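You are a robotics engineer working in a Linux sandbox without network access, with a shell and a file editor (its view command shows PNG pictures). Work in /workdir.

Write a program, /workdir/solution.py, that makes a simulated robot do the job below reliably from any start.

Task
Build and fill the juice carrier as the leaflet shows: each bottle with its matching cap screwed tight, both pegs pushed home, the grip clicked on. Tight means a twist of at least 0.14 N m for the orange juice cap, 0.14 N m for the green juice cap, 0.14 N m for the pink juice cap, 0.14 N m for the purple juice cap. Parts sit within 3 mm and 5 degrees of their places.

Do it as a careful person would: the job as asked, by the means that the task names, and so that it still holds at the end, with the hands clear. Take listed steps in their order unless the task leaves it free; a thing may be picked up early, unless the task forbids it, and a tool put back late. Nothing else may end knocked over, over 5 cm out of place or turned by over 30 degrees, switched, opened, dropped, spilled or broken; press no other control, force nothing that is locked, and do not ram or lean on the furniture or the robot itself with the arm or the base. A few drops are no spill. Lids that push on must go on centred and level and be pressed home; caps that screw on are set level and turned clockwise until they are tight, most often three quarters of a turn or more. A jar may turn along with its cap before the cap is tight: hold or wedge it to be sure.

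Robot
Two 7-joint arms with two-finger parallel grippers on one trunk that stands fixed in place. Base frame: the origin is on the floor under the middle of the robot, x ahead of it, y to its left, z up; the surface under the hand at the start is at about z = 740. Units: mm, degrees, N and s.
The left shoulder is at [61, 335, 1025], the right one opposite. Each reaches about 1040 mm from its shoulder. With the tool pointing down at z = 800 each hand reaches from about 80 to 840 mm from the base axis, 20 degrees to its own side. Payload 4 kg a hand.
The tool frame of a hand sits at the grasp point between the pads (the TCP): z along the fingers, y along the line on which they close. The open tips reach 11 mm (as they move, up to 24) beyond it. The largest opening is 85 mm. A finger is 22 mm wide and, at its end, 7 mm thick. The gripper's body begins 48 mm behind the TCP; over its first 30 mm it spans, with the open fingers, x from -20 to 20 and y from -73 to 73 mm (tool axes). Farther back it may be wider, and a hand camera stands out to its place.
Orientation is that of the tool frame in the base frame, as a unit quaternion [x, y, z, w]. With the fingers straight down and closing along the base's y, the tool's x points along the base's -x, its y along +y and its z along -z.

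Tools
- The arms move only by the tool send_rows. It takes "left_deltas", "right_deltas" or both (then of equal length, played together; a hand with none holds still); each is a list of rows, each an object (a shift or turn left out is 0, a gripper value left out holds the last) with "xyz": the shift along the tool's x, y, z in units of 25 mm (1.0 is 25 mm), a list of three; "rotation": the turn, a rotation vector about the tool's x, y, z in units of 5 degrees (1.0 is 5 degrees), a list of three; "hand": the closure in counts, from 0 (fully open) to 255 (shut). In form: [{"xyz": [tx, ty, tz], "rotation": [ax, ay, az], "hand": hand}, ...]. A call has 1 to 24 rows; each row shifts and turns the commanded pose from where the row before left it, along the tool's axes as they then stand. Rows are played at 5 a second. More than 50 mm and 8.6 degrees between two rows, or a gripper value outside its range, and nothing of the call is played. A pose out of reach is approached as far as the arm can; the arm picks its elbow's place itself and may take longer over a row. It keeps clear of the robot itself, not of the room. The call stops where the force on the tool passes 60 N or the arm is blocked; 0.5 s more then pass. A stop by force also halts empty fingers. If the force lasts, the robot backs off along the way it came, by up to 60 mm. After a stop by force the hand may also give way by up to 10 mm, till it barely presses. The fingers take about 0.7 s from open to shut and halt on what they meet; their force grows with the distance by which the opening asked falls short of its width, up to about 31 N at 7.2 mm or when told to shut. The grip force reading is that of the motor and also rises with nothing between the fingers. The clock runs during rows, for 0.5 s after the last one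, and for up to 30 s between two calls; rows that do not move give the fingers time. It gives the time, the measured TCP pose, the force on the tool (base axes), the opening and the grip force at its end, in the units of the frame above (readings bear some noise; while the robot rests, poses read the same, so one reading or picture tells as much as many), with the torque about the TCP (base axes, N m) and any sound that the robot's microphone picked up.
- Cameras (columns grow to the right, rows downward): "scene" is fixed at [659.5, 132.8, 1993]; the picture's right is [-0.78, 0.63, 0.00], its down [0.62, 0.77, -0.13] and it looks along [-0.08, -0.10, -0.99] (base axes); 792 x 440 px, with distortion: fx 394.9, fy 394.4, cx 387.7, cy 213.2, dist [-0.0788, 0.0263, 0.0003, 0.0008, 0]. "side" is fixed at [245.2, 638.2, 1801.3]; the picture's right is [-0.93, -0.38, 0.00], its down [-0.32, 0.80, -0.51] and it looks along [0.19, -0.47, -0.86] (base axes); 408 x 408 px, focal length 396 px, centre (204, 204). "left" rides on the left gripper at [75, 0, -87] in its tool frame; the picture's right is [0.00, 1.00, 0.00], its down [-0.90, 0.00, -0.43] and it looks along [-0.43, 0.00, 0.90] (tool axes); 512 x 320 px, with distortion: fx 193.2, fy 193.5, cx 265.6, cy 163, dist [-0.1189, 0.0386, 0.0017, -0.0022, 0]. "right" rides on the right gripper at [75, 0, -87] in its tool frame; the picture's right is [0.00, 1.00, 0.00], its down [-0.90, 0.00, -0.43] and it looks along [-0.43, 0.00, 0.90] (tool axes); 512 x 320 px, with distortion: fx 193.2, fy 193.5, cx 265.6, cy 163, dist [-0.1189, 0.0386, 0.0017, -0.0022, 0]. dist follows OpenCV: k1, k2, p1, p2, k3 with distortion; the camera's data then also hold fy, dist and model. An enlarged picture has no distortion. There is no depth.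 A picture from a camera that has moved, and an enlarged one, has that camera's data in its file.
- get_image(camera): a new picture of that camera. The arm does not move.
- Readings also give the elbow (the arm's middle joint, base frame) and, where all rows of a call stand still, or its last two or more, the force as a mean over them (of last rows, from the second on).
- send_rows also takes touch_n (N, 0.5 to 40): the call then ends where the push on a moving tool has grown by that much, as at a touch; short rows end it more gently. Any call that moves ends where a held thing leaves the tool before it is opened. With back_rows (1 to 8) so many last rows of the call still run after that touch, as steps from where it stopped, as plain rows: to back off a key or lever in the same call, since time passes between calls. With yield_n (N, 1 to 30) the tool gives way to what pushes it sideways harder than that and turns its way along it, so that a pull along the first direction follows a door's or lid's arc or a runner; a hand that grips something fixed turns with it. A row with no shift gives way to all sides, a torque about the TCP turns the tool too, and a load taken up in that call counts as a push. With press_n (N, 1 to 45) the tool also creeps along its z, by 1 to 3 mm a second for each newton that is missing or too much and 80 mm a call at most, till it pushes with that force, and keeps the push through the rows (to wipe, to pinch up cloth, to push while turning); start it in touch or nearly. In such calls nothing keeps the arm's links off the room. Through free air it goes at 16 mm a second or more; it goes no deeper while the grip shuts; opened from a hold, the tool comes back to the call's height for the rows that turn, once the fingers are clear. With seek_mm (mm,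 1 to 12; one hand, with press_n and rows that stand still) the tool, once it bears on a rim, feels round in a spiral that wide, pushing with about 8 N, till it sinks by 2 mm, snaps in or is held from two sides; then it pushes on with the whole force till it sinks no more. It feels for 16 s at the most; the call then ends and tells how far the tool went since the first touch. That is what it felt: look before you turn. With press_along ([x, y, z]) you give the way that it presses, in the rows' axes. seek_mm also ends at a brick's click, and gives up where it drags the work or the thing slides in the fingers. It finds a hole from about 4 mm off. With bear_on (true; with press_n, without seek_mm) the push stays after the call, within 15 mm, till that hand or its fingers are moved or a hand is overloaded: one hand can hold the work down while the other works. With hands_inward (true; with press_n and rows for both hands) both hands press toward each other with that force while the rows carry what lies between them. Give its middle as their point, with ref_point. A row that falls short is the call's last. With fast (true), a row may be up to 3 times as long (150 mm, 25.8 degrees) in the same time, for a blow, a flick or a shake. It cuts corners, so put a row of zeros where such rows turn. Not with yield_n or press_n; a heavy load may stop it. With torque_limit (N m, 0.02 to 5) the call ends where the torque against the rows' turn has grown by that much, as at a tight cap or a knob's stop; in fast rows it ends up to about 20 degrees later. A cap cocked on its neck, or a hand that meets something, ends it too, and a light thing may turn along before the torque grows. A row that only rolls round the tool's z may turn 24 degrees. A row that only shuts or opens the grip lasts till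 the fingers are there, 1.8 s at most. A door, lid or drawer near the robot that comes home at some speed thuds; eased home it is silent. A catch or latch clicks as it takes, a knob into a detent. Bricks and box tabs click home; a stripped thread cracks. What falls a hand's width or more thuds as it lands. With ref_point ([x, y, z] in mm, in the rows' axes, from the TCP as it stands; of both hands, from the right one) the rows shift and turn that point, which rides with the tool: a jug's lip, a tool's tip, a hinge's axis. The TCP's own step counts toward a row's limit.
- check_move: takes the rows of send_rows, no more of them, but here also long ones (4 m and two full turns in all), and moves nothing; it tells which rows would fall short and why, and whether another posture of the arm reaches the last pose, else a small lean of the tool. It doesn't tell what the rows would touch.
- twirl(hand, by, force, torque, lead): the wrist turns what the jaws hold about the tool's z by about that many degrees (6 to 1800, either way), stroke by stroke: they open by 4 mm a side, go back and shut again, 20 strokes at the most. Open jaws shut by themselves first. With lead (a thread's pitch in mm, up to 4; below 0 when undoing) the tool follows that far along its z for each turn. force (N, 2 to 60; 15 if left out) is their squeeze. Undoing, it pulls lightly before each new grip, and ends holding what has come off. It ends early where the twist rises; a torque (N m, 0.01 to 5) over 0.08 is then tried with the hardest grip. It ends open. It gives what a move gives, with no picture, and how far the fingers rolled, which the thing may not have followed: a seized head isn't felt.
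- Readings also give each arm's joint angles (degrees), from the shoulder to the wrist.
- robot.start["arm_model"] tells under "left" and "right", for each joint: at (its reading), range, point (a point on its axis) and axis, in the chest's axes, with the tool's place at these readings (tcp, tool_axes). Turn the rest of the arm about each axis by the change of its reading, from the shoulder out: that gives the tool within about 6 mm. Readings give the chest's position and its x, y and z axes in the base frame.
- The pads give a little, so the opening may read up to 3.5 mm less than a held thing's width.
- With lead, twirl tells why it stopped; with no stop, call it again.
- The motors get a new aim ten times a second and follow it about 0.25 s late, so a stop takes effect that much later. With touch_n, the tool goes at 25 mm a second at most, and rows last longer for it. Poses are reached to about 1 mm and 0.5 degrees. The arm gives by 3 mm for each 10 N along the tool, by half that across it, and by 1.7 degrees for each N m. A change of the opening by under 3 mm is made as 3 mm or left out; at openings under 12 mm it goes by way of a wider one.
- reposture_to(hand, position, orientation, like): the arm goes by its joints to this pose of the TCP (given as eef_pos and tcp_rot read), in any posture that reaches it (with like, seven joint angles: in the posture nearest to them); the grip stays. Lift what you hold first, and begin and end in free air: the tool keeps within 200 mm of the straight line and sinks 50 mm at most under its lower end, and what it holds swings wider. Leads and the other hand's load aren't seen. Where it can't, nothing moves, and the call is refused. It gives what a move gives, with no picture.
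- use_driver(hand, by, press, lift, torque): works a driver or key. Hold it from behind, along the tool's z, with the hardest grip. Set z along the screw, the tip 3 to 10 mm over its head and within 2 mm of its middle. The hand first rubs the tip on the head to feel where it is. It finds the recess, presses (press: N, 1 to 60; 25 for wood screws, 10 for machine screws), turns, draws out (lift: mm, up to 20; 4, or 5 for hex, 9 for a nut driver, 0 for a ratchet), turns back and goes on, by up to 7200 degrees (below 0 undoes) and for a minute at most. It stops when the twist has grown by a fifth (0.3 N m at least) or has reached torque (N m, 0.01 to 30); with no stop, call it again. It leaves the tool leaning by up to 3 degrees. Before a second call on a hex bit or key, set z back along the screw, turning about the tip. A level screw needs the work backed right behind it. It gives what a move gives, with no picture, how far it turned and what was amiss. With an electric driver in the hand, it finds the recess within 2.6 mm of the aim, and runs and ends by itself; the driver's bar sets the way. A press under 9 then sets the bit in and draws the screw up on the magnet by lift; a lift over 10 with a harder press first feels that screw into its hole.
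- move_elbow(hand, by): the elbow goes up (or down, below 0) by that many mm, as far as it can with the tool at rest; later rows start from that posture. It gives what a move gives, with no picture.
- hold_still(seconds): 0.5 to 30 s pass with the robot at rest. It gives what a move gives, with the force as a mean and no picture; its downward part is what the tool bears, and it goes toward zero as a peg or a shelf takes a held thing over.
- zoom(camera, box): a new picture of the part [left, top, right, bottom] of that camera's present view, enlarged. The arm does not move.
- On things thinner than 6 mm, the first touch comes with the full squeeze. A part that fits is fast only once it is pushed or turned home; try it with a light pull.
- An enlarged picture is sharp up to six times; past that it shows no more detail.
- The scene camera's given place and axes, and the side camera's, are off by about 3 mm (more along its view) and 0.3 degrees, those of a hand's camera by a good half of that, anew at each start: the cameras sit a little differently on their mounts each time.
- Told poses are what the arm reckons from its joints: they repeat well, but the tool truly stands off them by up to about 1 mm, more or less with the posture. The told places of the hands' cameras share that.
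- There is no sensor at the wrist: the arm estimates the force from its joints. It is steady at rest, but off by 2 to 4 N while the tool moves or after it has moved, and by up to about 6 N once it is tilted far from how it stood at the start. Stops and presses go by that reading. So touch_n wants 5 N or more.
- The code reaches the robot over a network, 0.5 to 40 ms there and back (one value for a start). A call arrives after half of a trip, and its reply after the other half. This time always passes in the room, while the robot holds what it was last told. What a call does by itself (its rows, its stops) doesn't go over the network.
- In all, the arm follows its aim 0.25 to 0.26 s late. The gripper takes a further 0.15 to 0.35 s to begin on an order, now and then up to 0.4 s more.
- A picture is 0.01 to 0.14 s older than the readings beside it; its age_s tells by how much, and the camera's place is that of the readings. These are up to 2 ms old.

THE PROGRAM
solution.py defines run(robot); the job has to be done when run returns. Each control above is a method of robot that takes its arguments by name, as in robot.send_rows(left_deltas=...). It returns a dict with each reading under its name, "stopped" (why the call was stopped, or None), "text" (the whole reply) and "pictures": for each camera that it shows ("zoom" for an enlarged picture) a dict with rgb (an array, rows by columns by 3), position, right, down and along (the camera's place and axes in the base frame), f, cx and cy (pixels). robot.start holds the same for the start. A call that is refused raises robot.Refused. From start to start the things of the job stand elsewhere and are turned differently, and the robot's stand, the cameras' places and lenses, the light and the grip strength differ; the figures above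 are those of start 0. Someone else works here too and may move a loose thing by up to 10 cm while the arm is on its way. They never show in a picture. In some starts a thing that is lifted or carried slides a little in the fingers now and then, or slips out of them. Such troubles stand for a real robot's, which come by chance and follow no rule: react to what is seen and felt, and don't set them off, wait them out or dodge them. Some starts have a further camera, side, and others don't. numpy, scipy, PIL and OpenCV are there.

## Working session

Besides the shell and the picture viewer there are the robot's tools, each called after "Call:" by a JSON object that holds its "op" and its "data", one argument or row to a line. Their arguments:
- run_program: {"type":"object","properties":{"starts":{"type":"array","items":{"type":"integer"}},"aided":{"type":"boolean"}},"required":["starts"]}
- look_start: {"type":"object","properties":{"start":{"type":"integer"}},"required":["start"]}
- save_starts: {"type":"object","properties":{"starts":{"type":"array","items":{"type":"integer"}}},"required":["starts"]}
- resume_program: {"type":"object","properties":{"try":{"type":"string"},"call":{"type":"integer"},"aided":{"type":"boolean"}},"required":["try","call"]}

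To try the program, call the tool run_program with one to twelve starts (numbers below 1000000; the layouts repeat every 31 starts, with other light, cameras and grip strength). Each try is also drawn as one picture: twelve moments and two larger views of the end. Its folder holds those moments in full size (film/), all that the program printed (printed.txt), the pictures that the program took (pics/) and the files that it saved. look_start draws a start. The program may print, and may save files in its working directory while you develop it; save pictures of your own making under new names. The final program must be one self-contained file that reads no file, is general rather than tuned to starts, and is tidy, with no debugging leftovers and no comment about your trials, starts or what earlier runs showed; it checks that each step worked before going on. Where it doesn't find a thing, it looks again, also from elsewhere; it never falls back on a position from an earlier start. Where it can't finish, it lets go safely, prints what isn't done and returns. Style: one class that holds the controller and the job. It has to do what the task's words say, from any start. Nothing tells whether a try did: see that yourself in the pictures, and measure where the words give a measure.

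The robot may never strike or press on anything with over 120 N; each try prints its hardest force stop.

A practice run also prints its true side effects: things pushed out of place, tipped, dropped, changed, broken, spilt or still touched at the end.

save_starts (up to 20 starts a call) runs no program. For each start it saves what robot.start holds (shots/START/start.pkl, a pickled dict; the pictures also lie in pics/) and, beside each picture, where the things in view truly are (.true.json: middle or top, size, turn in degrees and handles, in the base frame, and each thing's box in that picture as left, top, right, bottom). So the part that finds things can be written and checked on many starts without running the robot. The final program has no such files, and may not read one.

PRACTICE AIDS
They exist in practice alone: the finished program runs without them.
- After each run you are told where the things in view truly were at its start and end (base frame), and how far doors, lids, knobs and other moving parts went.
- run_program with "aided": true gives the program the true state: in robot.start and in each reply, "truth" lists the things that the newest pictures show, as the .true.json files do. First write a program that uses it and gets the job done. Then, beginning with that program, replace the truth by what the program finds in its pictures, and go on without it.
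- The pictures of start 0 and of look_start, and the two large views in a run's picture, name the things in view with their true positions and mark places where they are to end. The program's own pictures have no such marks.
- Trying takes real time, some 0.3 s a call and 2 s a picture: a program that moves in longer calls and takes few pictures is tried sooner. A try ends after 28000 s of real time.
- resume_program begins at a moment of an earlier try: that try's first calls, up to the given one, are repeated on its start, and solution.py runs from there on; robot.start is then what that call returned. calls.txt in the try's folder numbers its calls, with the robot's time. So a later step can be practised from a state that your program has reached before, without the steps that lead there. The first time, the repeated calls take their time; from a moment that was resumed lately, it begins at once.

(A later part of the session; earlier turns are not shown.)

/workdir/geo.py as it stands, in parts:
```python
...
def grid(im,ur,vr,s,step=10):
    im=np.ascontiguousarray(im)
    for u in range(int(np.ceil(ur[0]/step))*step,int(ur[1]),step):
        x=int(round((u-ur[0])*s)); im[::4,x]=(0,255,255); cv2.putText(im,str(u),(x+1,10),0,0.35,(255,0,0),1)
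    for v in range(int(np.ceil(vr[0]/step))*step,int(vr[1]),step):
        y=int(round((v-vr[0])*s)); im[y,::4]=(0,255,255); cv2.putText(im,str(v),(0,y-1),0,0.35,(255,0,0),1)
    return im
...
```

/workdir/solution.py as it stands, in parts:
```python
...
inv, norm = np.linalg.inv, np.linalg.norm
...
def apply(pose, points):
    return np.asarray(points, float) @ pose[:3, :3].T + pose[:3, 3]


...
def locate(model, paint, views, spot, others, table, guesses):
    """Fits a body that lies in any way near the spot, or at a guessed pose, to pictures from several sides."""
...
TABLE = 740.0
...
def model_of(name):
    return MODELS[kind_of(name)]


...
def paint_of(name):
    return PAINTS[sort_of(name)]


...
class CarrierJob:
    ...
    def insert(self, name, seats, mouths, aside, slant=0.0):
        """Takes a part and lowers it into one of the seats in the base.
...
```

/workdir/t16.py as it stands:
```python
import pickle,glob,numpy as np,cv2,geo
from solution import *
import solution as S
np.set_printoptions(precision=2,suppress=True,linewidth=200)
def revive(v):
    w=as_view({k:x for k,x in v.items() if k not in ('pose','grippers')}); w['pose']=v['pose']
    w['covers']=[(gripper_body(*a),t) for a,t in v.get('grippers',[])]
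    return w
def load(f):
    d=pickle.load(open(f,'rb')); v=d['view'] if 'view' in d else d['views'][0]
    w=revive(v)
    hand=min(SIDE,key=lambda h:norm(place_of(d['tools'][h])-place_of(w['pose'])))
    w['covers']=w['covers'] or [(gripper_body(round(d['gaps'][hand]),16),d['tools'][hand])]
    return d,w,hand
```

View /workdir/tmp/v.png

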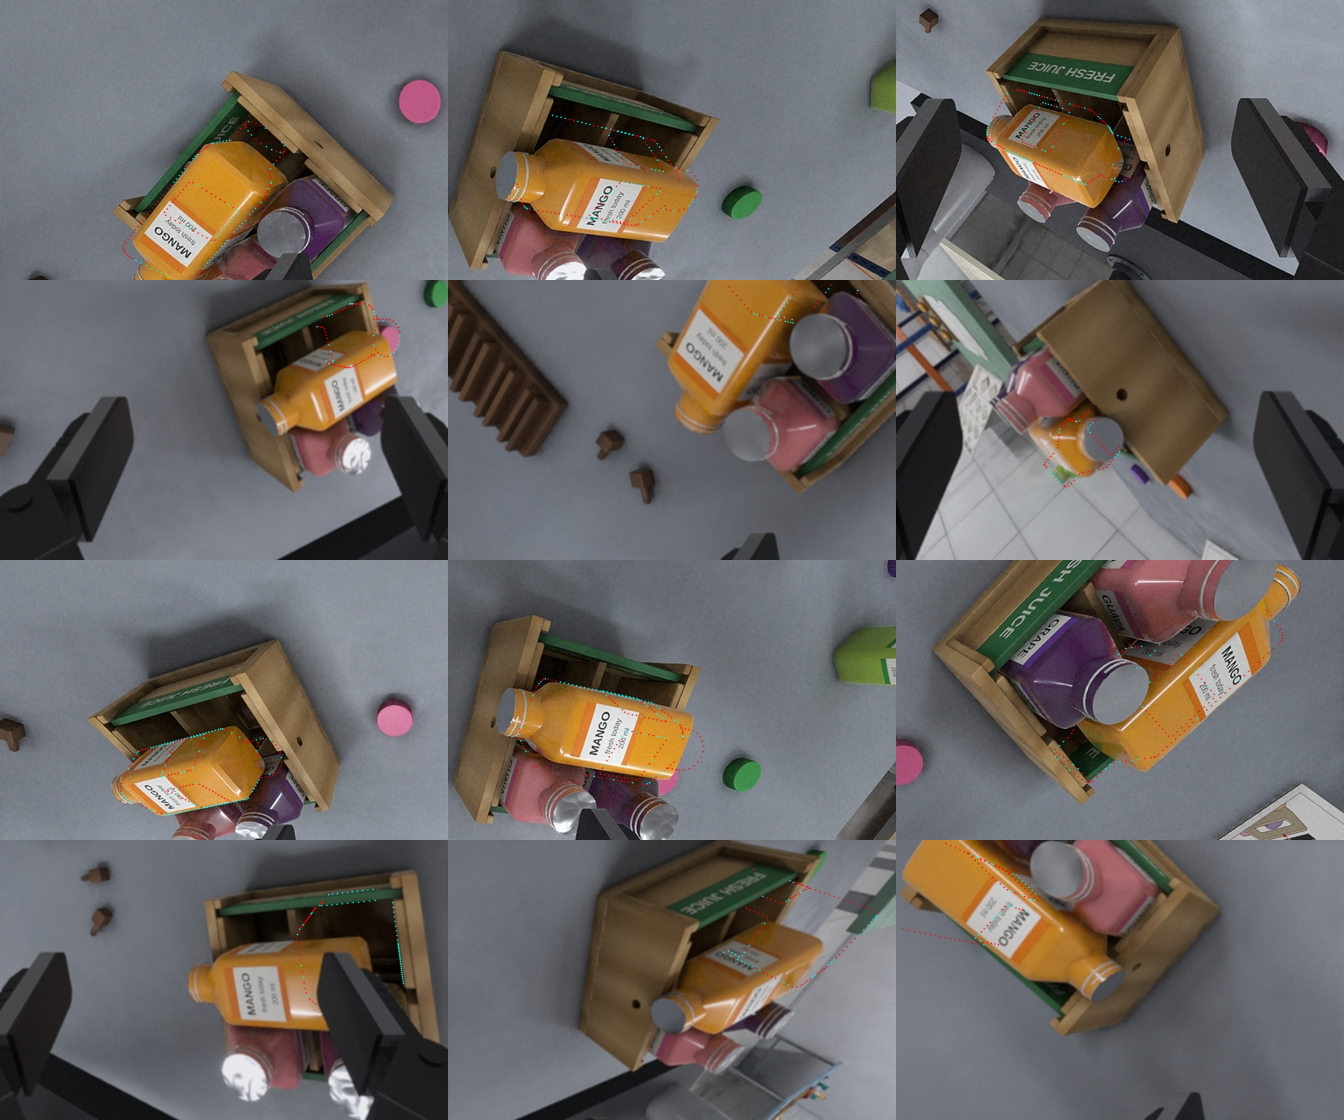

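```bash
cd /workdir && cat > tmp/q.py <<'EOF'
import sys; sys.path.insert(0,'/workdir')
from t16 import *
import solution
true=pickle.load(open('runs/062_start99999/f105.pkl','rb'))['new']
keep=solution.cloud_poses
for f in ('f085','f090','f095','f100'):
    d=pickle.load(open(f'runs/062_start99999/{f}.pkl','rb')); name=d['name']; m=model_of(name)
    others=[(model_of(o),p) for o,p in d['things'].items()]
    views=[revive(v) for v in d['views']]
    def spy(model,cloud,grid):
        P=keep(model,cloud,grid); step=grid[1,0,0,0]-grid[0,0,0,0]
        sc=lambda p: map_coordinates(cloud,((apply(p,m['skin'])-grid[0,0,0])/step).T,order=1,cval=-1).mean()
        print(f,'true score',round(sc(true),2),[(round(sc(p),2),apply(inv(true)@p,m['middle']).round().astype(int).tolist(),round((inv(true)@p)[2,2],2)) for p in P[:14:2]].__repr__().replace('np.float64',''))
        return []
    solution.cloud_poses=spy
    r=locate(m,paint_of(name),views,d['spot'],others,TABLE,[true])
    print(r and (r['support'],r['count'],r['share'],apply(r['pose'],m['middle'])))
EOF
python3 tmp/q.py
```

```text
f085 true score 0.7 [((0.79), [7, -2, 36], (-0.98)), ((0.79), [8, -3, 37], (-0.98)), ((0.79), [7, -4, 36], (-0.98)), ((0.79), [7, -1, 36], (-0.98)), ((0.78), [8, -3, 38], (-0.97)), ((0.8), [6, -2, 38], (-0.98)), ((0.79), [7, -3, 34], (-0.98))]
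(np.float64(0.7989864864864865), 592, np.float32(0.7583518), array([448.71,  24.45, 835.12]))
f090 true score 0.53 [((0.59), [7, 1, 38], (-1.0)), ((0.59), [8, 1, 39], (-0.99)), ((0.6), [8, 0, 39], (-0.99)), ((0.57), [9, 0, 40], (-1.0)), ((0.6), [9, 1, 33], (-0.99)), ((0.58), [14, 0, 33], (-0.99)), ((0.57), [12, -1, 42], (-0.99))]
(np.float64(0.7415730337078652), 534, np.float32(0.7667196), array([448.4 ,  24.37, 834.95]))
f095 true score 0.08 [((0.41), [35, 1, 24], (-0.25)), ((0.4), [35, 0, 24], (-0.26)), ((0.41), [33, 1, 8], (0.38)), ((0.41), [34, 1, 1], (0.25)), ((0.4), [31, 2, 7], (0.44)), ((0.41), [31, 2, 7], (0.44)), ((0.38), [34, 2, 7], (0.34))]
(np.float64(0.7315436241610739), 447, np.float32(0.752119), array([448.75,  24.33, 834.38]))
f100 true score 0.22 [((0.51), [9, 5, 37], (-0.98)), ((0.51), [9, 5, 38], (-0.98)), ((0.49), [11, 3, 35], (-0.97)), ((0.48), [10, 0, 36], (1.0)), ((0.49), [11, -4, 35], (-0.97)), ((0.48), [9, 2, 35], (0.99)), ((0.47), [17, 0, 33], (1.0))]
(np.float64(0.701271186440678), 472, np.float32(0.7271878), array([448.7 ,  24.62, 835.04]))
```

```bash
cd /workdir && ls && cat final.sh build.sh && wc -l src/*
```

```text
build.sh
caps.sh
dg.sh
dry.py
dry2.py
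dry3.py
dry4.py
dry5.py
dv.py
ed.py
explib.py
final.sh
geo.py
hp.py
hunts.py
hunts2.py
hunts3.py
lg.sh
lint.py
mem.py
mon.sh
mos.py
near.py
pics
runs
sheet.py
shots
solution.py
src
start0
t1.py
t10.py
t11.py
t12.py
t13.py
t14.py
t15.py
t16.py
t17.py
t18.py
t19.py
t2.py
t20.py
t21.py
t22.py
t23.py
t24.py
t3.py
t4.py
t5.py
t6.py
t7.py
t8.py
t9.py
tmp
verify.py
vis.py
#!/bin/bash
# final.sh: joins the sources into the finished solution.py
cd /workdir/src && { cat a_core.py b_find.py c_parts.py d_arm.py e_job.py | grep -vE '^\s*self\.(seen|found|hunted)\('; printf '\n\ndef run(robot):\n    CarrierJob(robot).run()\n'; } > ../solution.py && cd .. && python3 lint.py
#!/bin/bash
# build.sh [tail files]: joins the sources into solution.py
cd /workdir/src && cat a_core.py $(ls b_*.py 2>/dev/null) c_parts.py d_arm.py e_job.py "$@" > ../solution.py && cd .. && python3 -c "
import time; t=time.time(); import solution; print('ok', round(time.time()-t,1))"
   366 src/a_core.py
   255 src/b_find.py
   198 src/c_parts.py
   651 src/d_arm.py
   175 src/dev.py
   763 src/e_job.py
    66 src/x.py
    36 src/x_dropper.txt
     5 src/y.py
    25 src/z.py
    33 src/z2.py
    29 src/z3.py
    58 src/z4.py
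    11 src/z5.py
  2671 total
## context 9
Final file ran 19-30 (12/12), 044: 7/8 (3110 OOM-killed, 8 in parallel at 560 MB each). Memory cut to 230 MB. verify.py = check sheet, near.py, mem.py.
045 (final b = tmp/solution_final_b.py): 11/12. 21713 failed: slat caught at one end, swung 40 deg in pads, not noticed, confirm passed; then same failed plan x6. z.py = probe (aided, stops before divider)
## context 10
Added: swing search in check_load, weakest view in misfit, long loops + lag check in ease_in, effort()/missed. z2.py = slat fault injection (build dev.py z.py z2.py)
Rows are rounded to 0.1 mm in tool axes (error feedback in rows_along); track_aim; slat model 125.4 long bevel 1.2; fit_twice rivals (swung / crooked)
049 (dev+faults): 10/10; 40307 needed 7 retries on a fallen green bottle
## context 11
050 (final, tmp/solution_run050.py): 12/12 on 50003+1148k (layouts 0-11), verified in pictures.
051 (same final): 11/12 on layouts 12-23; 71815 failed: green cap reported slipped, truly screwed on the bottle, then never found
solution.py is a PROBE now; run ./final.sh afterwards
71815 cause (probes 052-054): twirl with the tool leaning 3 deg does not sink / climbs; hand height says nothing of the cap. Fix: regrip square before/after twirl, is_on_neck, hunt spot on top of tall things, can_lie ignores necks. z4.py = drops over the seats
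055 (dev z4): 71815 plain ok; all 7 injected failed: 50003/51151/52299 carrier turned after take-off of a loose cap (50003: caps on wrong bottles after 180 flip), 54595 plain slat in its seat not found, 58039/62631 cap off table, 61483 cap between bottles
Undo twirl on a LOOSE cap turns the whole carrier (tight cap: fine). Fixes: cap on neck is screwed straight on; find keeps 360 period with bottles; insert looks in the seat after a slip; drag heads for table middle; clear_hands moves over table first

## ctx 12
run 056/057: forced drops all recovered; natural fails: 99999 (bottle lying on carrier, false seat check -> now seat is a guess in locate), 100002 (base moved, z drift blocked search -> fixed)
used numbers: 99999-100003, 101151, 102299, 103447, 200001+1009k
```

```bash
cd /workdir && cat src/a_core.py src/b_find.py
```

```text
"""Builds and fills the juice carrier.

Lengths are in mm, angles in degrees, forces in N. A pose is a 4x4 matrix in the robot's base frame.
"""
import contextlib
import functools
import itertools
import operator

import cv2
import numpy as np
from scipy.ndimage import gaussian_filter, map_coordinates
from scipy.optimize import least_squares
from scipy.spatial import ConvexHull, cKDTree
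from scipy.spatial.transform import Rotation

X, Y, Z = np.eye(3)
inv, norm = np.linalg.inv, np.linalg.norm
rank = operator.itemgetter(0)          # options are tuples that begin with their cost or score


# ------------------------------------------------------------------ poses

def frame(position=(0, 0, 0), yaw=0.0):
    c, s = np.cos(np.radians(yaw)), np.sin(np.radians(yaw))
    return np.array([[c, -s, 0, position[0]], [s, c, 0, position[1]], [0, 0, 1, position[2]], [0, 0, 0, 1]], float)


def turn(rotvec):
    pose = np.eye(4)
    pose[:3, :3] = cv2.Rodrigues(np.radians(np.asarray(rotvec, float)))[0]
    return pose


def apply(pose, points):
    return np.asarray(points, float) @ pose[:3, :3].T + pose[:3, 3]


def swing(a, b):
    """The shortest turn that takes direction a to direction b."""
    return turn(unit(np.cross(a, b)) * np.degrees(np.arctan2(norm(np.cross(a, b)), np.dot(a, b))))


def about(point, pose):
    return frame(point) @ pose @ frame(np.negative(point))


def place_of(pose):
    return pose[:3, 3]


def yaw_of(pose):
    return np.degrees(np.arctan2(pose[1, 0] - pose[0, 1], pose[0, 0] + pose[1, 1]))


def rotvec_of(pose):
    return Rotation.from_matrix(pose[:3, :3]).as_rotvec(degrees=True)


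def moved(pose, axes, step):
    """The pose after a shift (step[:3]) and a turn (step[3:]) in the given axes."""
    return axes @ frame(step[:3]) @ turn(step[3:]) @ inv(axes) @ pose


def unit(v):
    return v / np.maximum(norm(v, axis=-1, keepdims=True), 1e-9)


def wrap(angle, period=360):
    return (angle + period / 2) % period - period / 2


# ------------------------------------------------------------------ shapes

def box(x, y, z):
    return np.array(list(itertools.product(x, y, z)), float)


def plate(outline, thickness):
    return np.array([(x, y, z) for x, z in outline for y in (-thickness / 2, thickness / 2)], float)


def ring(radius, z, half=0.0, n=24):
    """A circle, or with half > 0 a square with corners of that radius."""
    angle = (np.arange(n) + 0.5) * 2 * np.pi / n
    c, s = np.cos(angle), np.sin(angle)
    r = radius / np.cos(np.pi / n / 1.5)
    return np.c_[r * c + half * np.sign(c), r * s + half * np.sign(s), np.full(n, z)]


def mirrored(*pieces, axis=0):
    return [piece * (1 - 2 * np.eye(3)[axis] * flip) for piece in pieces for flip in (0, 1)]


def side_marks(distance, half, low, high, yaws):
    """Upright rectangles on the sides that face in those directions."""
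    return [apply(frame(yaw=yaw), box((distance,), (-half, half), (low, high))[[0, 2, 3, 1]]) for yaw in yaws]


def edge_rows(a, b, n1, n2, spacing):
    """Points along an edge, each with the edge's direction and the normals of its two faces."""
    n = max(1, int(norm(b - a) / spacing))
    return [[a + (b - a) * (t + 0.5) / n, unit(b - a), n1, n2] for t in range(n)]


def hull_edges(hull, spacing):
    rows = []
    for i, neighbours in enumerate(hull.neighbors):
        for j in neighbours[neighbours > i]:
            n1, n2 = hull.equations[i, :3], hull.equations[j, :3]
            if n1 @ n2 < 0.9999:
                rows += edge_rows(*hull.points[np.intersect1d(hull.simplices[i], hull.simplices[j])], n1, n2, spacing)
    return np.array(rows)


def hull_skin(hull, spacing):
    """Points all over the surface, about that far apart."""
    points = []
    for a, b, c in hull.points[hull.simplices]:
        n = int(1.5 * max(norm(b - a), norm(c - a)) / spacing) + 1
        u, v = np.triu_indices(n + 1)
        points.append(a + np.outer(u, b - a) / n + np.outer(n - v, c - a) / n)
    points = np.vstack(points)
    return points[np.unique(np.floor(points / spacing), axis=0, return_index=True)[1]]


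def shape(*pieces, marks=(), spacing=3.0, bevel=0.5, bare=()):
    """A body made of convex pieces, each given by its corner points, with flat marks given by their corners.

    The pieces whose numbers are in bare do not have the body's colour.
    """
    hulls = [ConvexHull(piece) for piece in pieces]
    planes = [np.unique(hull.equations.round(5), axis=0) for hull in hulls]
    edges = []
    for k, hull in enumerate(hulls):
        rows = hull_edges(hull, spacing)
        for other in planes[:k] + planes[k + 1:]:
            rows = rows[(rows[:, 0] @ other[:, :3].T + other[:, 3]).max(1) > 0.4]
        edges.append(rows)
    for mark in marks:
        normal = unit(np.cross(mark[1] - mark[0], mark[2] - mark[1]))
        edges += [edge_rows(mark[k - 1], mark[k], normal, normal, spacing) for k in range(len(mark))]
    corners = np.vstack(pieces)
    return {"pieces": pieces, "planes": planes, "edges": np.vstack(edges), "bevel": bevel, "corners": corners,
            "bare": bare,
            "skin": np.vstack([hull_skin(hull, 2 * spacing) for hull in hulls]),
            "bounds": np.array([corners.min(0), corners.max(0)]), "middle": (corners.min(0) + corners.max(0)) / 2}


def skins(bodies):
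    return np.vstack([apply(pose, model["skin"]) for model, pose in bodies])


@functools.cache
def gripper_boxes(gap):
    """The gripper with its camera and wrist, as boxes (lowest and highest corner) in the tool frame."""
    h = gap / 2
    tip = np.sqrt(57.15 ** 2 - (h - 5.5) ** 2) - 33
    knuckle = 64 + 0.22 * h
    finger = [[(-11, h, tip - 7), (11, h + 7.5, tip)], [(-11, h, tip - 40), (11, h + 14, tip - 7)],
              [(-18, h, -60), (18, h + 14, tip - 38)]]
    depths, widths = np.linspace(tip - 41, -62, 6), np.linspace(min(h + 28, knuckle), knuckle, 6)
    finger += [[(-14, h, depths[k + 1]), (14, widths[k + 1], depths[k])] for k in range(5)]
    other = [[(a[0], -b[1], a[2]), (b[0], -a[1], b[2])] for a, b in finger]
    body = [[(-14, -knuckle, -80), (14, knuckle, -62)], [(-20, -43, -100), (20, 43, -48)],
            [(-54, -14, -122), (0, 14, -80)], [(0, -14, -130), (102, 14, -78)],
            [(-38, -22, -150), (38, 22, -92)], [(-22, -38, -150), (22, 38, -92)],
            [(0, -45, -172), (80, 45, -140)], [(-44, -44, -355), (44, 44, -140)]]
    return np.array(finger + other + body, float)


def lowest_point(tool, gap):
    boxes = gripper_boxes(gap)
    return (apply(tool, boxes.mean(1))[:, 2] - (boxes[:, 1] - boxes[:, 0]) / 2 @ np.abs(tool[2, :3])).min()


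def box_distance(points, bounds):
    """Smallest distance from the points to the boxes; below zero where a point is inside."""
    if not len(points):
        return np.inf
    beyond = np.abs(points[:, None] - bounds.mean(1)) - (bounds[:, 1] - bounds[:, 0]) / 2
    return (norm(np.maximum(beyond, 0), axis=2) + np.minimum(beyond.max(2), 0)).min()


# ------------------------------------------------------------------ pictures

def as_camera(picture, correction=np.eye(4)):
    """A picture with its camera's pose."""
    pose = frame(picture["position"])
    pose[:3, :3] = Rotation.from_matrix(np.c_[picture["right"], picture["down"], picture["along"]]).as_matrix()
    return {**picture, "pose": correction @ pose}


def as_view(picture, correction=np.eye(4)):
    """A picture with its camera's pose, its tones on a logarithmic scale, and its colours against its grey parts."""
    mixing = np.array([[0.25, 0.25, 0.25], [1, 0, -1], [-0.6, 1.2, -0.6]])
    tones = cv2.transform(np.log(cv2.GaussianBlur(picture["rgb"].astype(np.float32), (0, 0), 1.0) + 25), mixing)
    some = tones[::4, ::4].reshape(-1, 3)
    chroma = norm(some[:, 1:], axis=1)
    grey = np.median(some[chroma <= max(0.25, chroma.min())], axis=0)
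    light, u, v = [tones[..., k] - grey[k] for k in range(3)]
    return {**as_camera(picture, correction), "tones": tones, "covers": [], "paints": {},
            "colours": (np.degrees(np.arctan2(v, u)), np.hypot(u, v), light), "vacant": np.ones_like(light)}


def project(view, points):
    p = apply(inv(view["pose"]), points)
    depth = np.maximum(p[..., 2], 1.0)
    x, y = p[..., 0] / depth, p[..., 1] / depth
    if "dist" in view:
        k1, k2, p1, p2, _ = view["dist"]
        r2 = x * x + y * y
        k = 1 + k1 * r2 + k2 * r2 * r2
        x, y = x * k + 2 * p1 * x * y + p2 * (r2 + 2 * x * x), y * k + p1 * (r2 + 2 * y * y) + 2 * p2 * x * y
    return np.stack([view["cx"] + view["f"] * x, view["cy"] + view.get("fy", view["f"]) * y], -1) - 0.5


def point_under(view, uv, height):
    """The point at that height which the pixel shows."""
    flat = (np.array(uv, float) + 0.5 - (view["cx"], view["cy"])) / (view["f"], view.get("fy", view["f"]))
    flat = cv2.undistortPoints(flat[None, None], np.eye(3), np.array(view.get("dist", np.zeros(5)), float))[0, 0]
    eye, ray = place_of(view["pose"]), view["pose"][:3, :3] @ (*flat, 1)
    return eye + ray * (height - eye[2]) / min(ray[2], -0.1)


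def sample(image, uv):
    uv = uv.astype(np.float32)
    return cv2.remap(image, uv[..., 0], uv[..., 1], cv2.INTER_LINEAR, borderMode=cv2.BORDER_REPLICATE)


def hidden(points, eye, model, pose):
    """Which of the points the body hides from the eye."""
    back = inv(pose)
    start = apply(back, points)
    way = apply(back, eye) - start
    result = np.zeros(len(points), bool)
    for planes in model["planes"]:
        offset, rate = start @ planes[:, :3].T + planes[:, 3], way @ planes[:, :3].T
        t = -offset / np.where(np.abs(rate) < 1e-9, 1e-9, rate)
        enter = np.where(rate <= -1e-9, t, 0).max(1).clip(0)
        leave = np.where(rate > -1e-9, t, 1).min(1).clip(None, 1)
        result |= enter < leave
    return result


def unhidden(points, eye, bodies):
    shown = np.ones(len(points), bool)
    for model, pose in bodies:
        shown[shown] = ~hidden(points[shown], eye, model, pose)
    return shown


def visible_edges(view, model, pose, others):
    """Points and directions of the outline and the sharp edges that the picture should show."""
    eye = place_of(view["pose"])
    point = apply(pose, model["edges"][:, 0])
    along, n1, n2 = (model["edges"][:, 1:] @ pose[:3, :3].T).transpose(1, 0, 2)
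    sight = unit(eye - point)
    f1, f2, bend = (n1 * sight).sum(1), (n2 * sight).sum(1), (n1 * n2).sum(1)
    outline = f1 * f2 <= 0
    keep = outline | ((f1 > 0.12) & (f2 > 0.12) & ((bend < 0.5) | (bend > 0.9999)))
    keep &= np.abs((along * sight).sum(1)) < 0.98
    outward = unit(n1 + n2)
    across = unit(np.cross(along, sight))
    across *= np.sign((across * outward).sum(1))[:, None]
    point = point + model["bevel"] * (np.where(outline[:, None], across, outward) - (n1 + n2) / (1 + bend)[:, None])
    point, along, outward = point[keep], along[keep], outward[keep]
    uv = project(view, point)
    height, width = view["rgb"].shape[:2]
    keep = (uv > 3).all(1) & (uv < (width - 4, height - 4)).all(1) & ((point - eye) @ view["pose"][:3, 2] > 20)
    lifted = point + (0.5 * model["bevel"] + 0.3) * outward
    keep[keep] = unhidden(lifted[keep], eye, [(model, pose), *others, *view["covers"]])
    return point[keep], along[keep]


def edge_profiles(view, point, along, reach):
    """Strength of the picture's edges on a line across each model edge, in half pixels."""
    uv = project(view, point)
    tangent = unit(project(view, point + 0.1 * along) - uv)
    normal = tangent[:, ::-1] * (1, -1)
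    line = uv[:, None] + np.arange(-reach - 1, reach + 1.1, 0.5)[None, :, None] * normal[:, None]
    tones = sum(sample(view["tones"], line + s * tangent[:, None]) for s in (-2, 0, 2)) / 3
    return uv, normal, norm(tones[:, 4:] - tones[:, :-4], axis=2) / 2


def nearest_peaks(strength, expected, window):
    """Offset (pixels) and worth (0 to 1) of the best edge near the expected offset on each line."""
    middle = strength.shape[1] // 2
    left, centre, right = strength[:, :-2], strength[:, 1:-1], strength[:, 2:]
    offset = (np.arange(1, strength.shape[1] - 1) - middle) / 2
    offset = offset + 0.25 * (left - right) / np.minimum(left - 2 * centre + right, -1e-9)
    worth = np.where((centre >= left) & (centre > right), centre / (centre + 0.03), 0)
    best = (worth * np.exp(-0.5 * ((offset - expected[:, None]) / window).clip(-9, 9) ** 2)).argmax(1)
    rows = np.arange(len(best))
    return np.where(worth[rows, best] > 0, offset[rows, best], middle), worth[rows, best]


def best_step(flow, strength, state, scatter, rng):
    """Random search, coarse to fine, for the step that puts most model edges on picture edges."""
    pick = rng.permutation(len(flow))[:300]
    flow, worth = flow[pick], (strength / (strength + 0.03))[pick].astype(np.float32)
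    middle = worth.shape[1] // 2
    steps = np.vstack([np.zeros(6), 1.2 * scatter * rng.standard_normal((3000, 6))])
    size = scatter * norm(flow, axis=1).mean()
    for shrink in (0.35, 0.17, 0.08, 0.04, 0.02):
        blur = max(0.7, 0.8 * shrink * size)
        table = cv2.GaussianBlur(cv2.dilate(worth, np.ones((1, 2 * int(blur) + 1))), (0, 1), 1.5 * blur)
        table -= table.mean(1, keepdims=True)
        table[:, [0, -1]] = 0
        index = np.rint(middle + 2 * steps @ flow.T).astype(int).clip(0, 2 * middle)
        score = table[np.arange(len(flow)), index].mean(1) - 0.002 * ((steps + state) ** 2).sum(1)
        elite = steps[np.argsort(-score)[:30]]
        steps = np.vstack([elite, np.repeat(elite, 25, 0) + shrink * scatter * rng.standard_normal((750, 6))])
    return elite[0]


def fit(model, pose, views, spread, axes=None, others=()):
    """The pose near the given one at which the model's edges lie on the pictures' edges.

    spread is the expected error, as shifts and turns in the given axes (the body's own if left out).
    The result's support is the share of the edges that were found; weakest is that share in the worst picture.
    """
    axes = pose if axes is None else axes
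    spread = np.asarray(spread, float)
    rng = np.random.default_rng(0)
    state = np.zeros(6)
    for scatter in (1.0, 0.3, 0.0, 0.0):
        now = moved(pose, axes, state * spread)
        nudges = [moved(pose, axes, (state + 0.01 * e) * spread) @ inv(now) for e in np.eye(6)]
        parts = []
        for view in views:
            point, along = visible_edges(view, model, now, others)
            if len(point):
                uv = project(view, point)
                flow = np.stack([project(view, apply(nudge, point)) - uv for nudge in nudges], 2) / 0.01
                parts.append((view, point, along, flow))
        if sum(len(part[1]) for part in parts) < 12:
            return {"pose": pose, "support": 0.0, "weakest": 0.0, "count": 0, "matches": []}
        reach = int(min(70, 6 + 2.5 * scatter * max(norm(part[3], axis=(1, 2)).mean() for part in parts)))
        probes = [edge_profiles(view, point, along, reach) for view, point, along, _ in parts]
        flow = np.vstack([np.einsum("nk,nkj->nj", probe[1], part[3]) for probe, part in zip(probes, parts)])
< truncated lines 342-376 >
...raight down on that part of the table."""
    eye = place_of(views[0]["pose"])
    x, y = np.meshgrid(*[np.arange(high[k] - 2 * scale, low[k], -4 * scale) for k in (0, 1)], indexing="ij")
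    points, size = np.dstack([x, y, np.full_like(x, level)]), (4 * x.shape[1], 4 * x.shape[0])
    rgb, known = np.zeros((*size[::-1], 3), np.uint8), np.zeros(size[::-1], bool)
    for view in views:
        local, (height, width) = apply(inv(view["pose"]), points), view["rgb"].shape[:2]
        coarse = [*project(view, points).transpose(2, 0, 1), 2 * local[..., 2] - norm(local[..., :2], axis=2)]
        u, v, ahead = [cv2.resize(values.astype(np.float32), size) for values in coarse]
        inside = (u > 1) & (v > 1) & (u < width - 2) & (v < height - 2) & (ahead > 0)
        part, shared = cv2.remap(view["rgb"], u, v, cv2.INTER_LINEAR), inside & known
        if shared.any():
            part = cv2.transform(part, np.diag(rgb[shared].mean(0) / part[shared].mean(0)))
        rgb, known = np.where(inside[..., None], part, rgb), known | inside
    rgb[~known] = np.median(rgb[::4, ::4][known[::4, ::4]], axis=0)
    return as_view({"rgb": rgb, "position": eye, "right": -Y, "down": -X, "along": -Z,
                    "f": (eye[2] - level) / scale, "cx": (high[1] - eye[1]) / scale, "cy": (high[0] - eye[0]) / scale})


def paint_map(view, paint):
    """How well (0 to 255) each pixel fits a colour."""
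    if paint not in view["paints"]:
        worth = 255
        for value, (low, high), soft in zip(view["colours"], paint, (4, 0.08, 0.1)):
            worth *= (np.minimum(value - low, high - value) / soft + 1).clip(0, 1)
        view["paints"][paint] = worth.astype(np.uint8)
    return view["paints"][paint]


def fill(image, uv, value):
    cv2.fillConvexPoly(image, cv2.convexHull((16 * uv.clip(-1e4, 1e4)).astype(np.int32)), value, cv2.LINE_8, 4)


def blank_out(view, model, pose, margin=2.5):
    """Marks the pixels that show a body as accounted for."""
    for piece in model["pieces"]:
        grown = apply(pose, (piece[:, None] + margin * np.r_[np.eye(3), -np.eye(3)]).reshape(-1, 3))
        if ((grown - place_of(view["pose"])) @ view["pose"][:3, 2]).min() > 5:
            fill(view["vacant"], project(view, grown), 0)


def match(view, parts, pose, reach):
    """Lays the outlines of coloured parts (model, paint, pose in the group) over the picture, up to reach (mm) aside.

    Returns the best score and its pose. The score is the share of the right colours inside less that just outside.
    """
    paints = list({paint: None for _, paint, _ in parts})
    pieces = [(apply(pose @ place, piece), 255 if k in model["bare"] else paints.index(paint) + 1)
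              for model, paint, place in parts for k, piece in enumerate(model["pieces"])]
    corners = np.vstack([points for points, _ in pieces])
    middle = (corners.min(0) + corners.max(0)) / 2
    depths = (corners - place_of(view["pose"])) @ view["pose"][:3, 2]
    pixel, uv = depths.mean() / view["f"], project(view, corners)
    if depths.min() < 30 or np.ptp(uv, axis=0).max() > 1500:
        return -1.0, pose
    halo, reach = int(7 / pixel) + 1, int(reach / pixel)
    low = uv.min(0) - halo - 1
    size = (np.ptp(uv, axis=0) + 2 * halo + 4).astype(int)
    labels = np.zeros(size[::-1], np.uint8)
    for points, label in sorted(pieces, key=lambda piece: piece[0][:, 2].max()):
        fill(labels, project(view, points) - low, label)
    around = (cv2.dilate(labels, np.ones((2 * halo + 1,) * 2)) > 0) & (cv2.dilate(labels, np.ones((3, 3))) == 0)
    painted = max(1, ((labels > 0) & (labels < 255)).sum())
    window = np.array([[1, 0, reach - low[0]], [0, 1, reach - low[1]]]), tuple((size + 2 * reach).tolist())
    score = 0
    for label, paint in enumerate(paints, 1):
        found = cv2.warpAffine(paint_map(view, paint), *window) * cv2.warpAffine(view["vacant"], *window) / 255
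        weights = ((labels == label) / painted - around / around.sum()).astype(np.float32)
        score = score + cv2.matchTemplate(found, weights, cv2.TM_CCORR)
    _, best, _, shift = cv2.minMaxLoc(score)
    return best, frame(point_under(view, project(view, middle) + shift - reach, middle[2]) - middle) @ pose


def settle(view, parts, rest, pose, reach, sweep):
    """Matches a group that rests in that way near the pose, then fits its first part's edges.

    Returns the pose and its merit: 1 for a thing in plain sight, about half of that for a half hidden one.
    """
    pivot = pose @ inv(rest) @ frame(apply(rest, parts[0][0]["middle"]))
    score, pose = max((match(view, parts, moved(pose, pivot, (0, 0, 0, 0, 0, angle)), reach)
                       for angle in {-sweep, 0, sweep}), key=rank)
    result = fit(parts[0][0], pose, [view], (reach / 5, reach / 5, 0.05, 0.01, 0.01, 0.01 + sweep),
                 frame(place_of(pose)), [(model, pose @ place) for model, _, place in parts[1:]])
    return result["pose"], score * (0.1 + 1.1 * result["support"])


def search(view, parts, rest, yaws):
    """Pose and merit of the best match anywhere on the table, for a group that rests at that height and lean."""
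    corners = apply(rest, np.vstack([apply(place, model["corners"]) for model, _, place in parts]))
    middle, size = (corners.min(0) + corners.max(0)) / 2, norm(np.ptp(corners, axis=0)[:2])
    pixels = size * view["f"] / (view["pose"][2, 3] - middle[2])
    mass = np.max([paint_map(view, paint) for _, paint, _ in parts], 0) * view["vacant"] / 255
    inner, outer = [cv2.blur(cv2.blur(mass, (n, n)), (n, n)) for n in (int(0.4 * pixels) | 1, int(pixels) | 1)]
    contrast, best, tried = inner - outer, (rest, 0.0), 0
    while best[1] < 0.7 and tried < 5 and contrast.max() > 0.06:
        peak = cv2.minMaxLoc(contrast)[3]
        cv2.circle(contrast, peak, int(0.6 * pixels) + 1, 0, -1)
        place = point_under(view, peak, middle[2])
        if in_work_area(place):
            tried += 1
            score, pose = max((match(view, parts, frame(place, yaw) @ frame(-middle) @ rest, 10 + size / 5)
                               for yaw in yaws), key=rank)
            if score > 0.75 * best[1]:
                found = settle(view, parts, rest, pose, 8 + size / 25, np.ptp(yaws[:2]) / 3)
                best = max(best, found, key=lambda found: found[1])
    return best


def paint_share(view, model, paint, pose, others):
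    """How much of what the picture should show of a body has its colour. Pixels that are accounted for count less."""
    points = apply(pose, 0.9 * model["skin"] + 0.1 * model["middle"])
    uv = project(view, points)
    shown = (uv > 0).all(1) & (uv < view["rgb"].shape[1::-1]).all(1)
    shown[shown] = unhidden(points[shown], place_of(view["pose"]), [*others, *view["covers"]])
    worth = paint_map(view, paint) * (0.3 + 0.7 * view["vacant"]) / 255
    return sample(worth, uv[shown][None]).mean() if shown.any() else 0.0


def colour_cloud(views, paint, grid, others, holes):
    """For each point of the grid, how far the pictures speak for (1) or against (-2) a thing of that colour there.

    Holes in the colour up to that size (mm), as print and labels leave them, count as coloured.
    """
    cloud, points = np.zeros(grid.shape[:3]), grid.reshape(-1, *grid.shape[2:])
    for view in views:
        eye, size = place_of(view["pose"]), view["rgb"].shape[1::-1]
        scale = view["f"] / norm(points.mean((0, 1)) - eye)
        known = skins([*others, *view["covers"]])
        uv = project(view, known).round().astype(int)
        inside = (uv >= 0).all(1) & (uv < size).all(1) & ((known - eye) @ view["pose"][:3, 2] > 20)
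        depth = np.full(size[::-1], 1e4, np.float32)
        np.minimum.at(depth, tuple(uv[inside].T[::-1]), norm(known[inside] - eye, axis=1))
        depth = cv2.erode(depth, np.ones((int(7 * scale) | 1,) * 2))
        uv = project(view, points)
        shown = (uv > 0).all(2) & (uv < size).all(2) & (norm(points - eye, axis=2) < sample(depth, uv) + 5)
        found = paint_map(view, paint).astype(np.float32) / 255
        own = cv2.morphologyEx(found * view["vacant"], cv2.MORPH_OPEN, np.ones((5, 5)))
        filled = cv2.morphologyEx(own, cv2.MORPH_CLOSE, np.ones((int(holes * scale) | 1,) * 2))
        worth = np.max([3 * own - 2, 2.6 * filled - 2, 2.15 * found - 2], 0)
        cloud += np.where(shown, sample(worth, uv), -0.1).reshape(cloud.shape) / len(views)
    return cloud


def cloud_poses(model, cloud, grid):
    """Different poses in which the model fills the cloud's brightest part, the best first."""
    rng, count, step = np.random.default_rng(0), 240, grid[1, 0, 0, 0] - grid[0, 0, 0, 0]
    points = rng.permutation(model["skin"])[:160] - model["middle"]
    radius = norm(points, axis=1).max()
    bright = gaussian_filter(cloud.clip(0), 1.5).ravel() ** 4 + 1e-12
    places = grid.reshape(-1, 3)[rng.choice(cloud.size, count, p=bright / bright.sum())]
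    square = Rotation.create_group("O")[rng.integers(24, size=count)]
    turns = (Rotation.from_rotvec(np.outer(rng.uniform(0, 2 * np.pi, count), Z)) * square).as_matrix()
    for blur, stride in ((3, 0.5), (2, 0.3), (1.2, 0.15), (0.7, 0.06), (0.5, 0.03)):
        table = gaussian_filter(cloud, blur)
        for _ in range(5):
            scale = stride * np.r_[0, rng.uniform(0.1, 1, 15)][:, None]
            spins = rng.standard_normal((count, 16, 3)) * scale * rng.choice((0.1, 1), (count, 16, 3))
            tried = Rotation.from_rotvec(spins.reshape(-1, 3)).as_matrix().reshape(count, 16, 3, 3) @ turns[:, None]
            spots = places[:, None] + radius / 2 * scale * rng.standard_normal((count, 16, 3))
            index = (points @ tried.swapaxes(2, 3) + spots[:, :, None] - grid[0, 0, 0]) / step
            scores = map_coordinates(table, np.moveaxis(index, -1, 0), order=1, cval=-1).mean(2) - 0.002 * spots[..., 2]
            best = np.arange(count), scores.argmax(1)
            turns, places = tried[best], spots[best]
    poses, edges, outline = [], cKDTree(model["edges"][:, 0]), np.vstack([model["corners"], model["edges"][::5, 0]])
    for k in np.argsort(-scores[best]):
        pose = frame(places[k])
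        pose[:3, :3] = turns[k]
        pose = pose @ frame(-model["middle"])
        if all(edges.query(apply(inv(other) @ pose, outline))[0].max() > 2.6 for other in poses):
            poses.append(pose)
        if len(poses) == 14:
            break
    return poses


def can_lie(model, pose, others, table):
    """Whether a body at that pose touches the table or another body, and is sunk in nothing but a bottle's neck."""
    points = apply(pose, model["skin"])
    depths, necks = [points[:, 2] - table], []
    for body, place in others:
        local = apply(inv(place), points)
        for k, planes in enumerate(body["planes"]):
            (necks if k in body["bare"] else depths).append((local @ planes[:, :3].T + planes[:, 3]).max(1))
    return np.min(depths + necks) < 6 and depths[0].min() > -4 and (np.min(depths, 0) < -2).mean() < 0.06


def locate(model, paint, views, spot, others, table, guesses):
    """Fits a body that lies in any way near the spot, or at a guessed pose, to pictures from several sides."""
    radius = norm(model["bounds"][1] - model["middle"])
    step, top = (radius + 50) / 36, max(table + 140, spot[2]) + radius
    across, heights = step * np.arange(-36, 37), np.arange(table - 3 * step, top, step)
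    grid = np.stack(np.meshgrid(spot[0] + across, spot[1] + across, heights, indexing="ij"), -1)
    cloud = np.where(grid[..., 2] > table - step, colour_cloud(views, paint, grid, others, 0.65 * radius), -1)
    others = [(body, pose) for body, pose in others if norm(apply(pose, body["skin"]) - spot, axis=1).min() < 300]

    def refined(pose):
        for shift in (2.5, 1):
            result = fit(model, pose, views, [shift] * 3 + [min(8, 90 * shift / radius)] * 3,
                         pose @ frame(model["middle"]), others)
            pose = result["pose"]
        # Each picture is judged by itself, as the camera's place is only known to a millimetre.
        singles = [fit(model, pose, [view], (0.9, 0.9, 0.9, 0.1, 0.1, 0.1), others=others) for view in views]
        result["support"] = sum(single["support"] * single["count"] for single in singles) / max(1, result["count"])
        result["share"] = np.mean([paint_share(view, model, paint, pose, others) for view in views])
        result["merit"] = (result["support"] - 0.45) * result["share"] * result["count"]
        return result

    results = [refined(pose) for pose in cloud_poses(model, cloud, grid) + guesses]
    first = max(results, key=lambda result: result["merit"])["pose"]
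    results += [refined(first @ about(model["middle"], turn(rotvec))) for rotvec in (90 * X, 180 * X, 270 * X, 180 * Z)]
    return max((result for result in results if can_lie(model, result["pose"], others, table)),
               key=lambda result: result["merit"], default=None)


def at_rest(model, pose, table):
    """The pose laid flat on the table, if it is so but for the error of measuring."""
    normals = ConvexHull(apply(pose, model["corners"])).equations[:, :3]
    flat = about(apply(pose, model["middle"]), swing(normals[normals[:, 2].argmin()], -Z)) @ pose
    flat = frame((table - apply(flat, model["corners"])[:, 2].min()) * Z) @ flat
    return flat if norm(apply(flat - pose, model["corners"]), axis=1).max() < 3.5 else pose


def reads_upright(views, pose):
    """Whether the print on a green slat is the right way up: the gap between its words is then right of the middle."""
    sights = [unit(apply(inv(pose), place_of(view["pose"])))[1] for view in views]
    view, side = views[np.abs(sights).argmax()], np.sign(max(sights, key=abs))
    strips = [apply(pose, box(sign * side * np.arange(2.5, 8), (3 * side,), (14.5, 15.5))) for sign in (1, -1)]
    left, right = sample(view["tones"], project(view, strips))[..., 0].mean(1)
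    return left > right


def rolled_right(model, views, pose, others):
    """The pose of the grip, rolled about its length so that the U of its ends has one even tone in the pictures."""
    line = np.array([(0, y, z) for y, z in itertools.product(np.linspace(-6.8, 6.8, 9), np.linspace(2, 18, 9))
                     if abs(y) > 6 or z > 17])
    axes, options = pose @ frame(model["middle"]), []
    for roll in (0, 90, 180, 270):
        rolled, unevenness, support = moved(pose, axes, (0, 0, 0, roll, 0, 0)), 0.01, 0
        for view in views:
            result = fit(model, rolled, [view], (0.9, 0.9, 0.9, 2, 0.1, 0.1), axes, others)
            facing = unit(apply(inv(result["pose"]), place_of(view["pose"])))[0]
            uv = project(view, apply(result["pose"], line + np.sign(facing) * model["bounds"][1, 0] * X))
            unevenness += max(0, abs(facing) - 0.3) * sample(view["tones"], uv[None])[..., 0].std()
            support += result["support"]
        options.append((np.log(unevenness) - support, rolled))
    return min(options, key=rank)[1]
```

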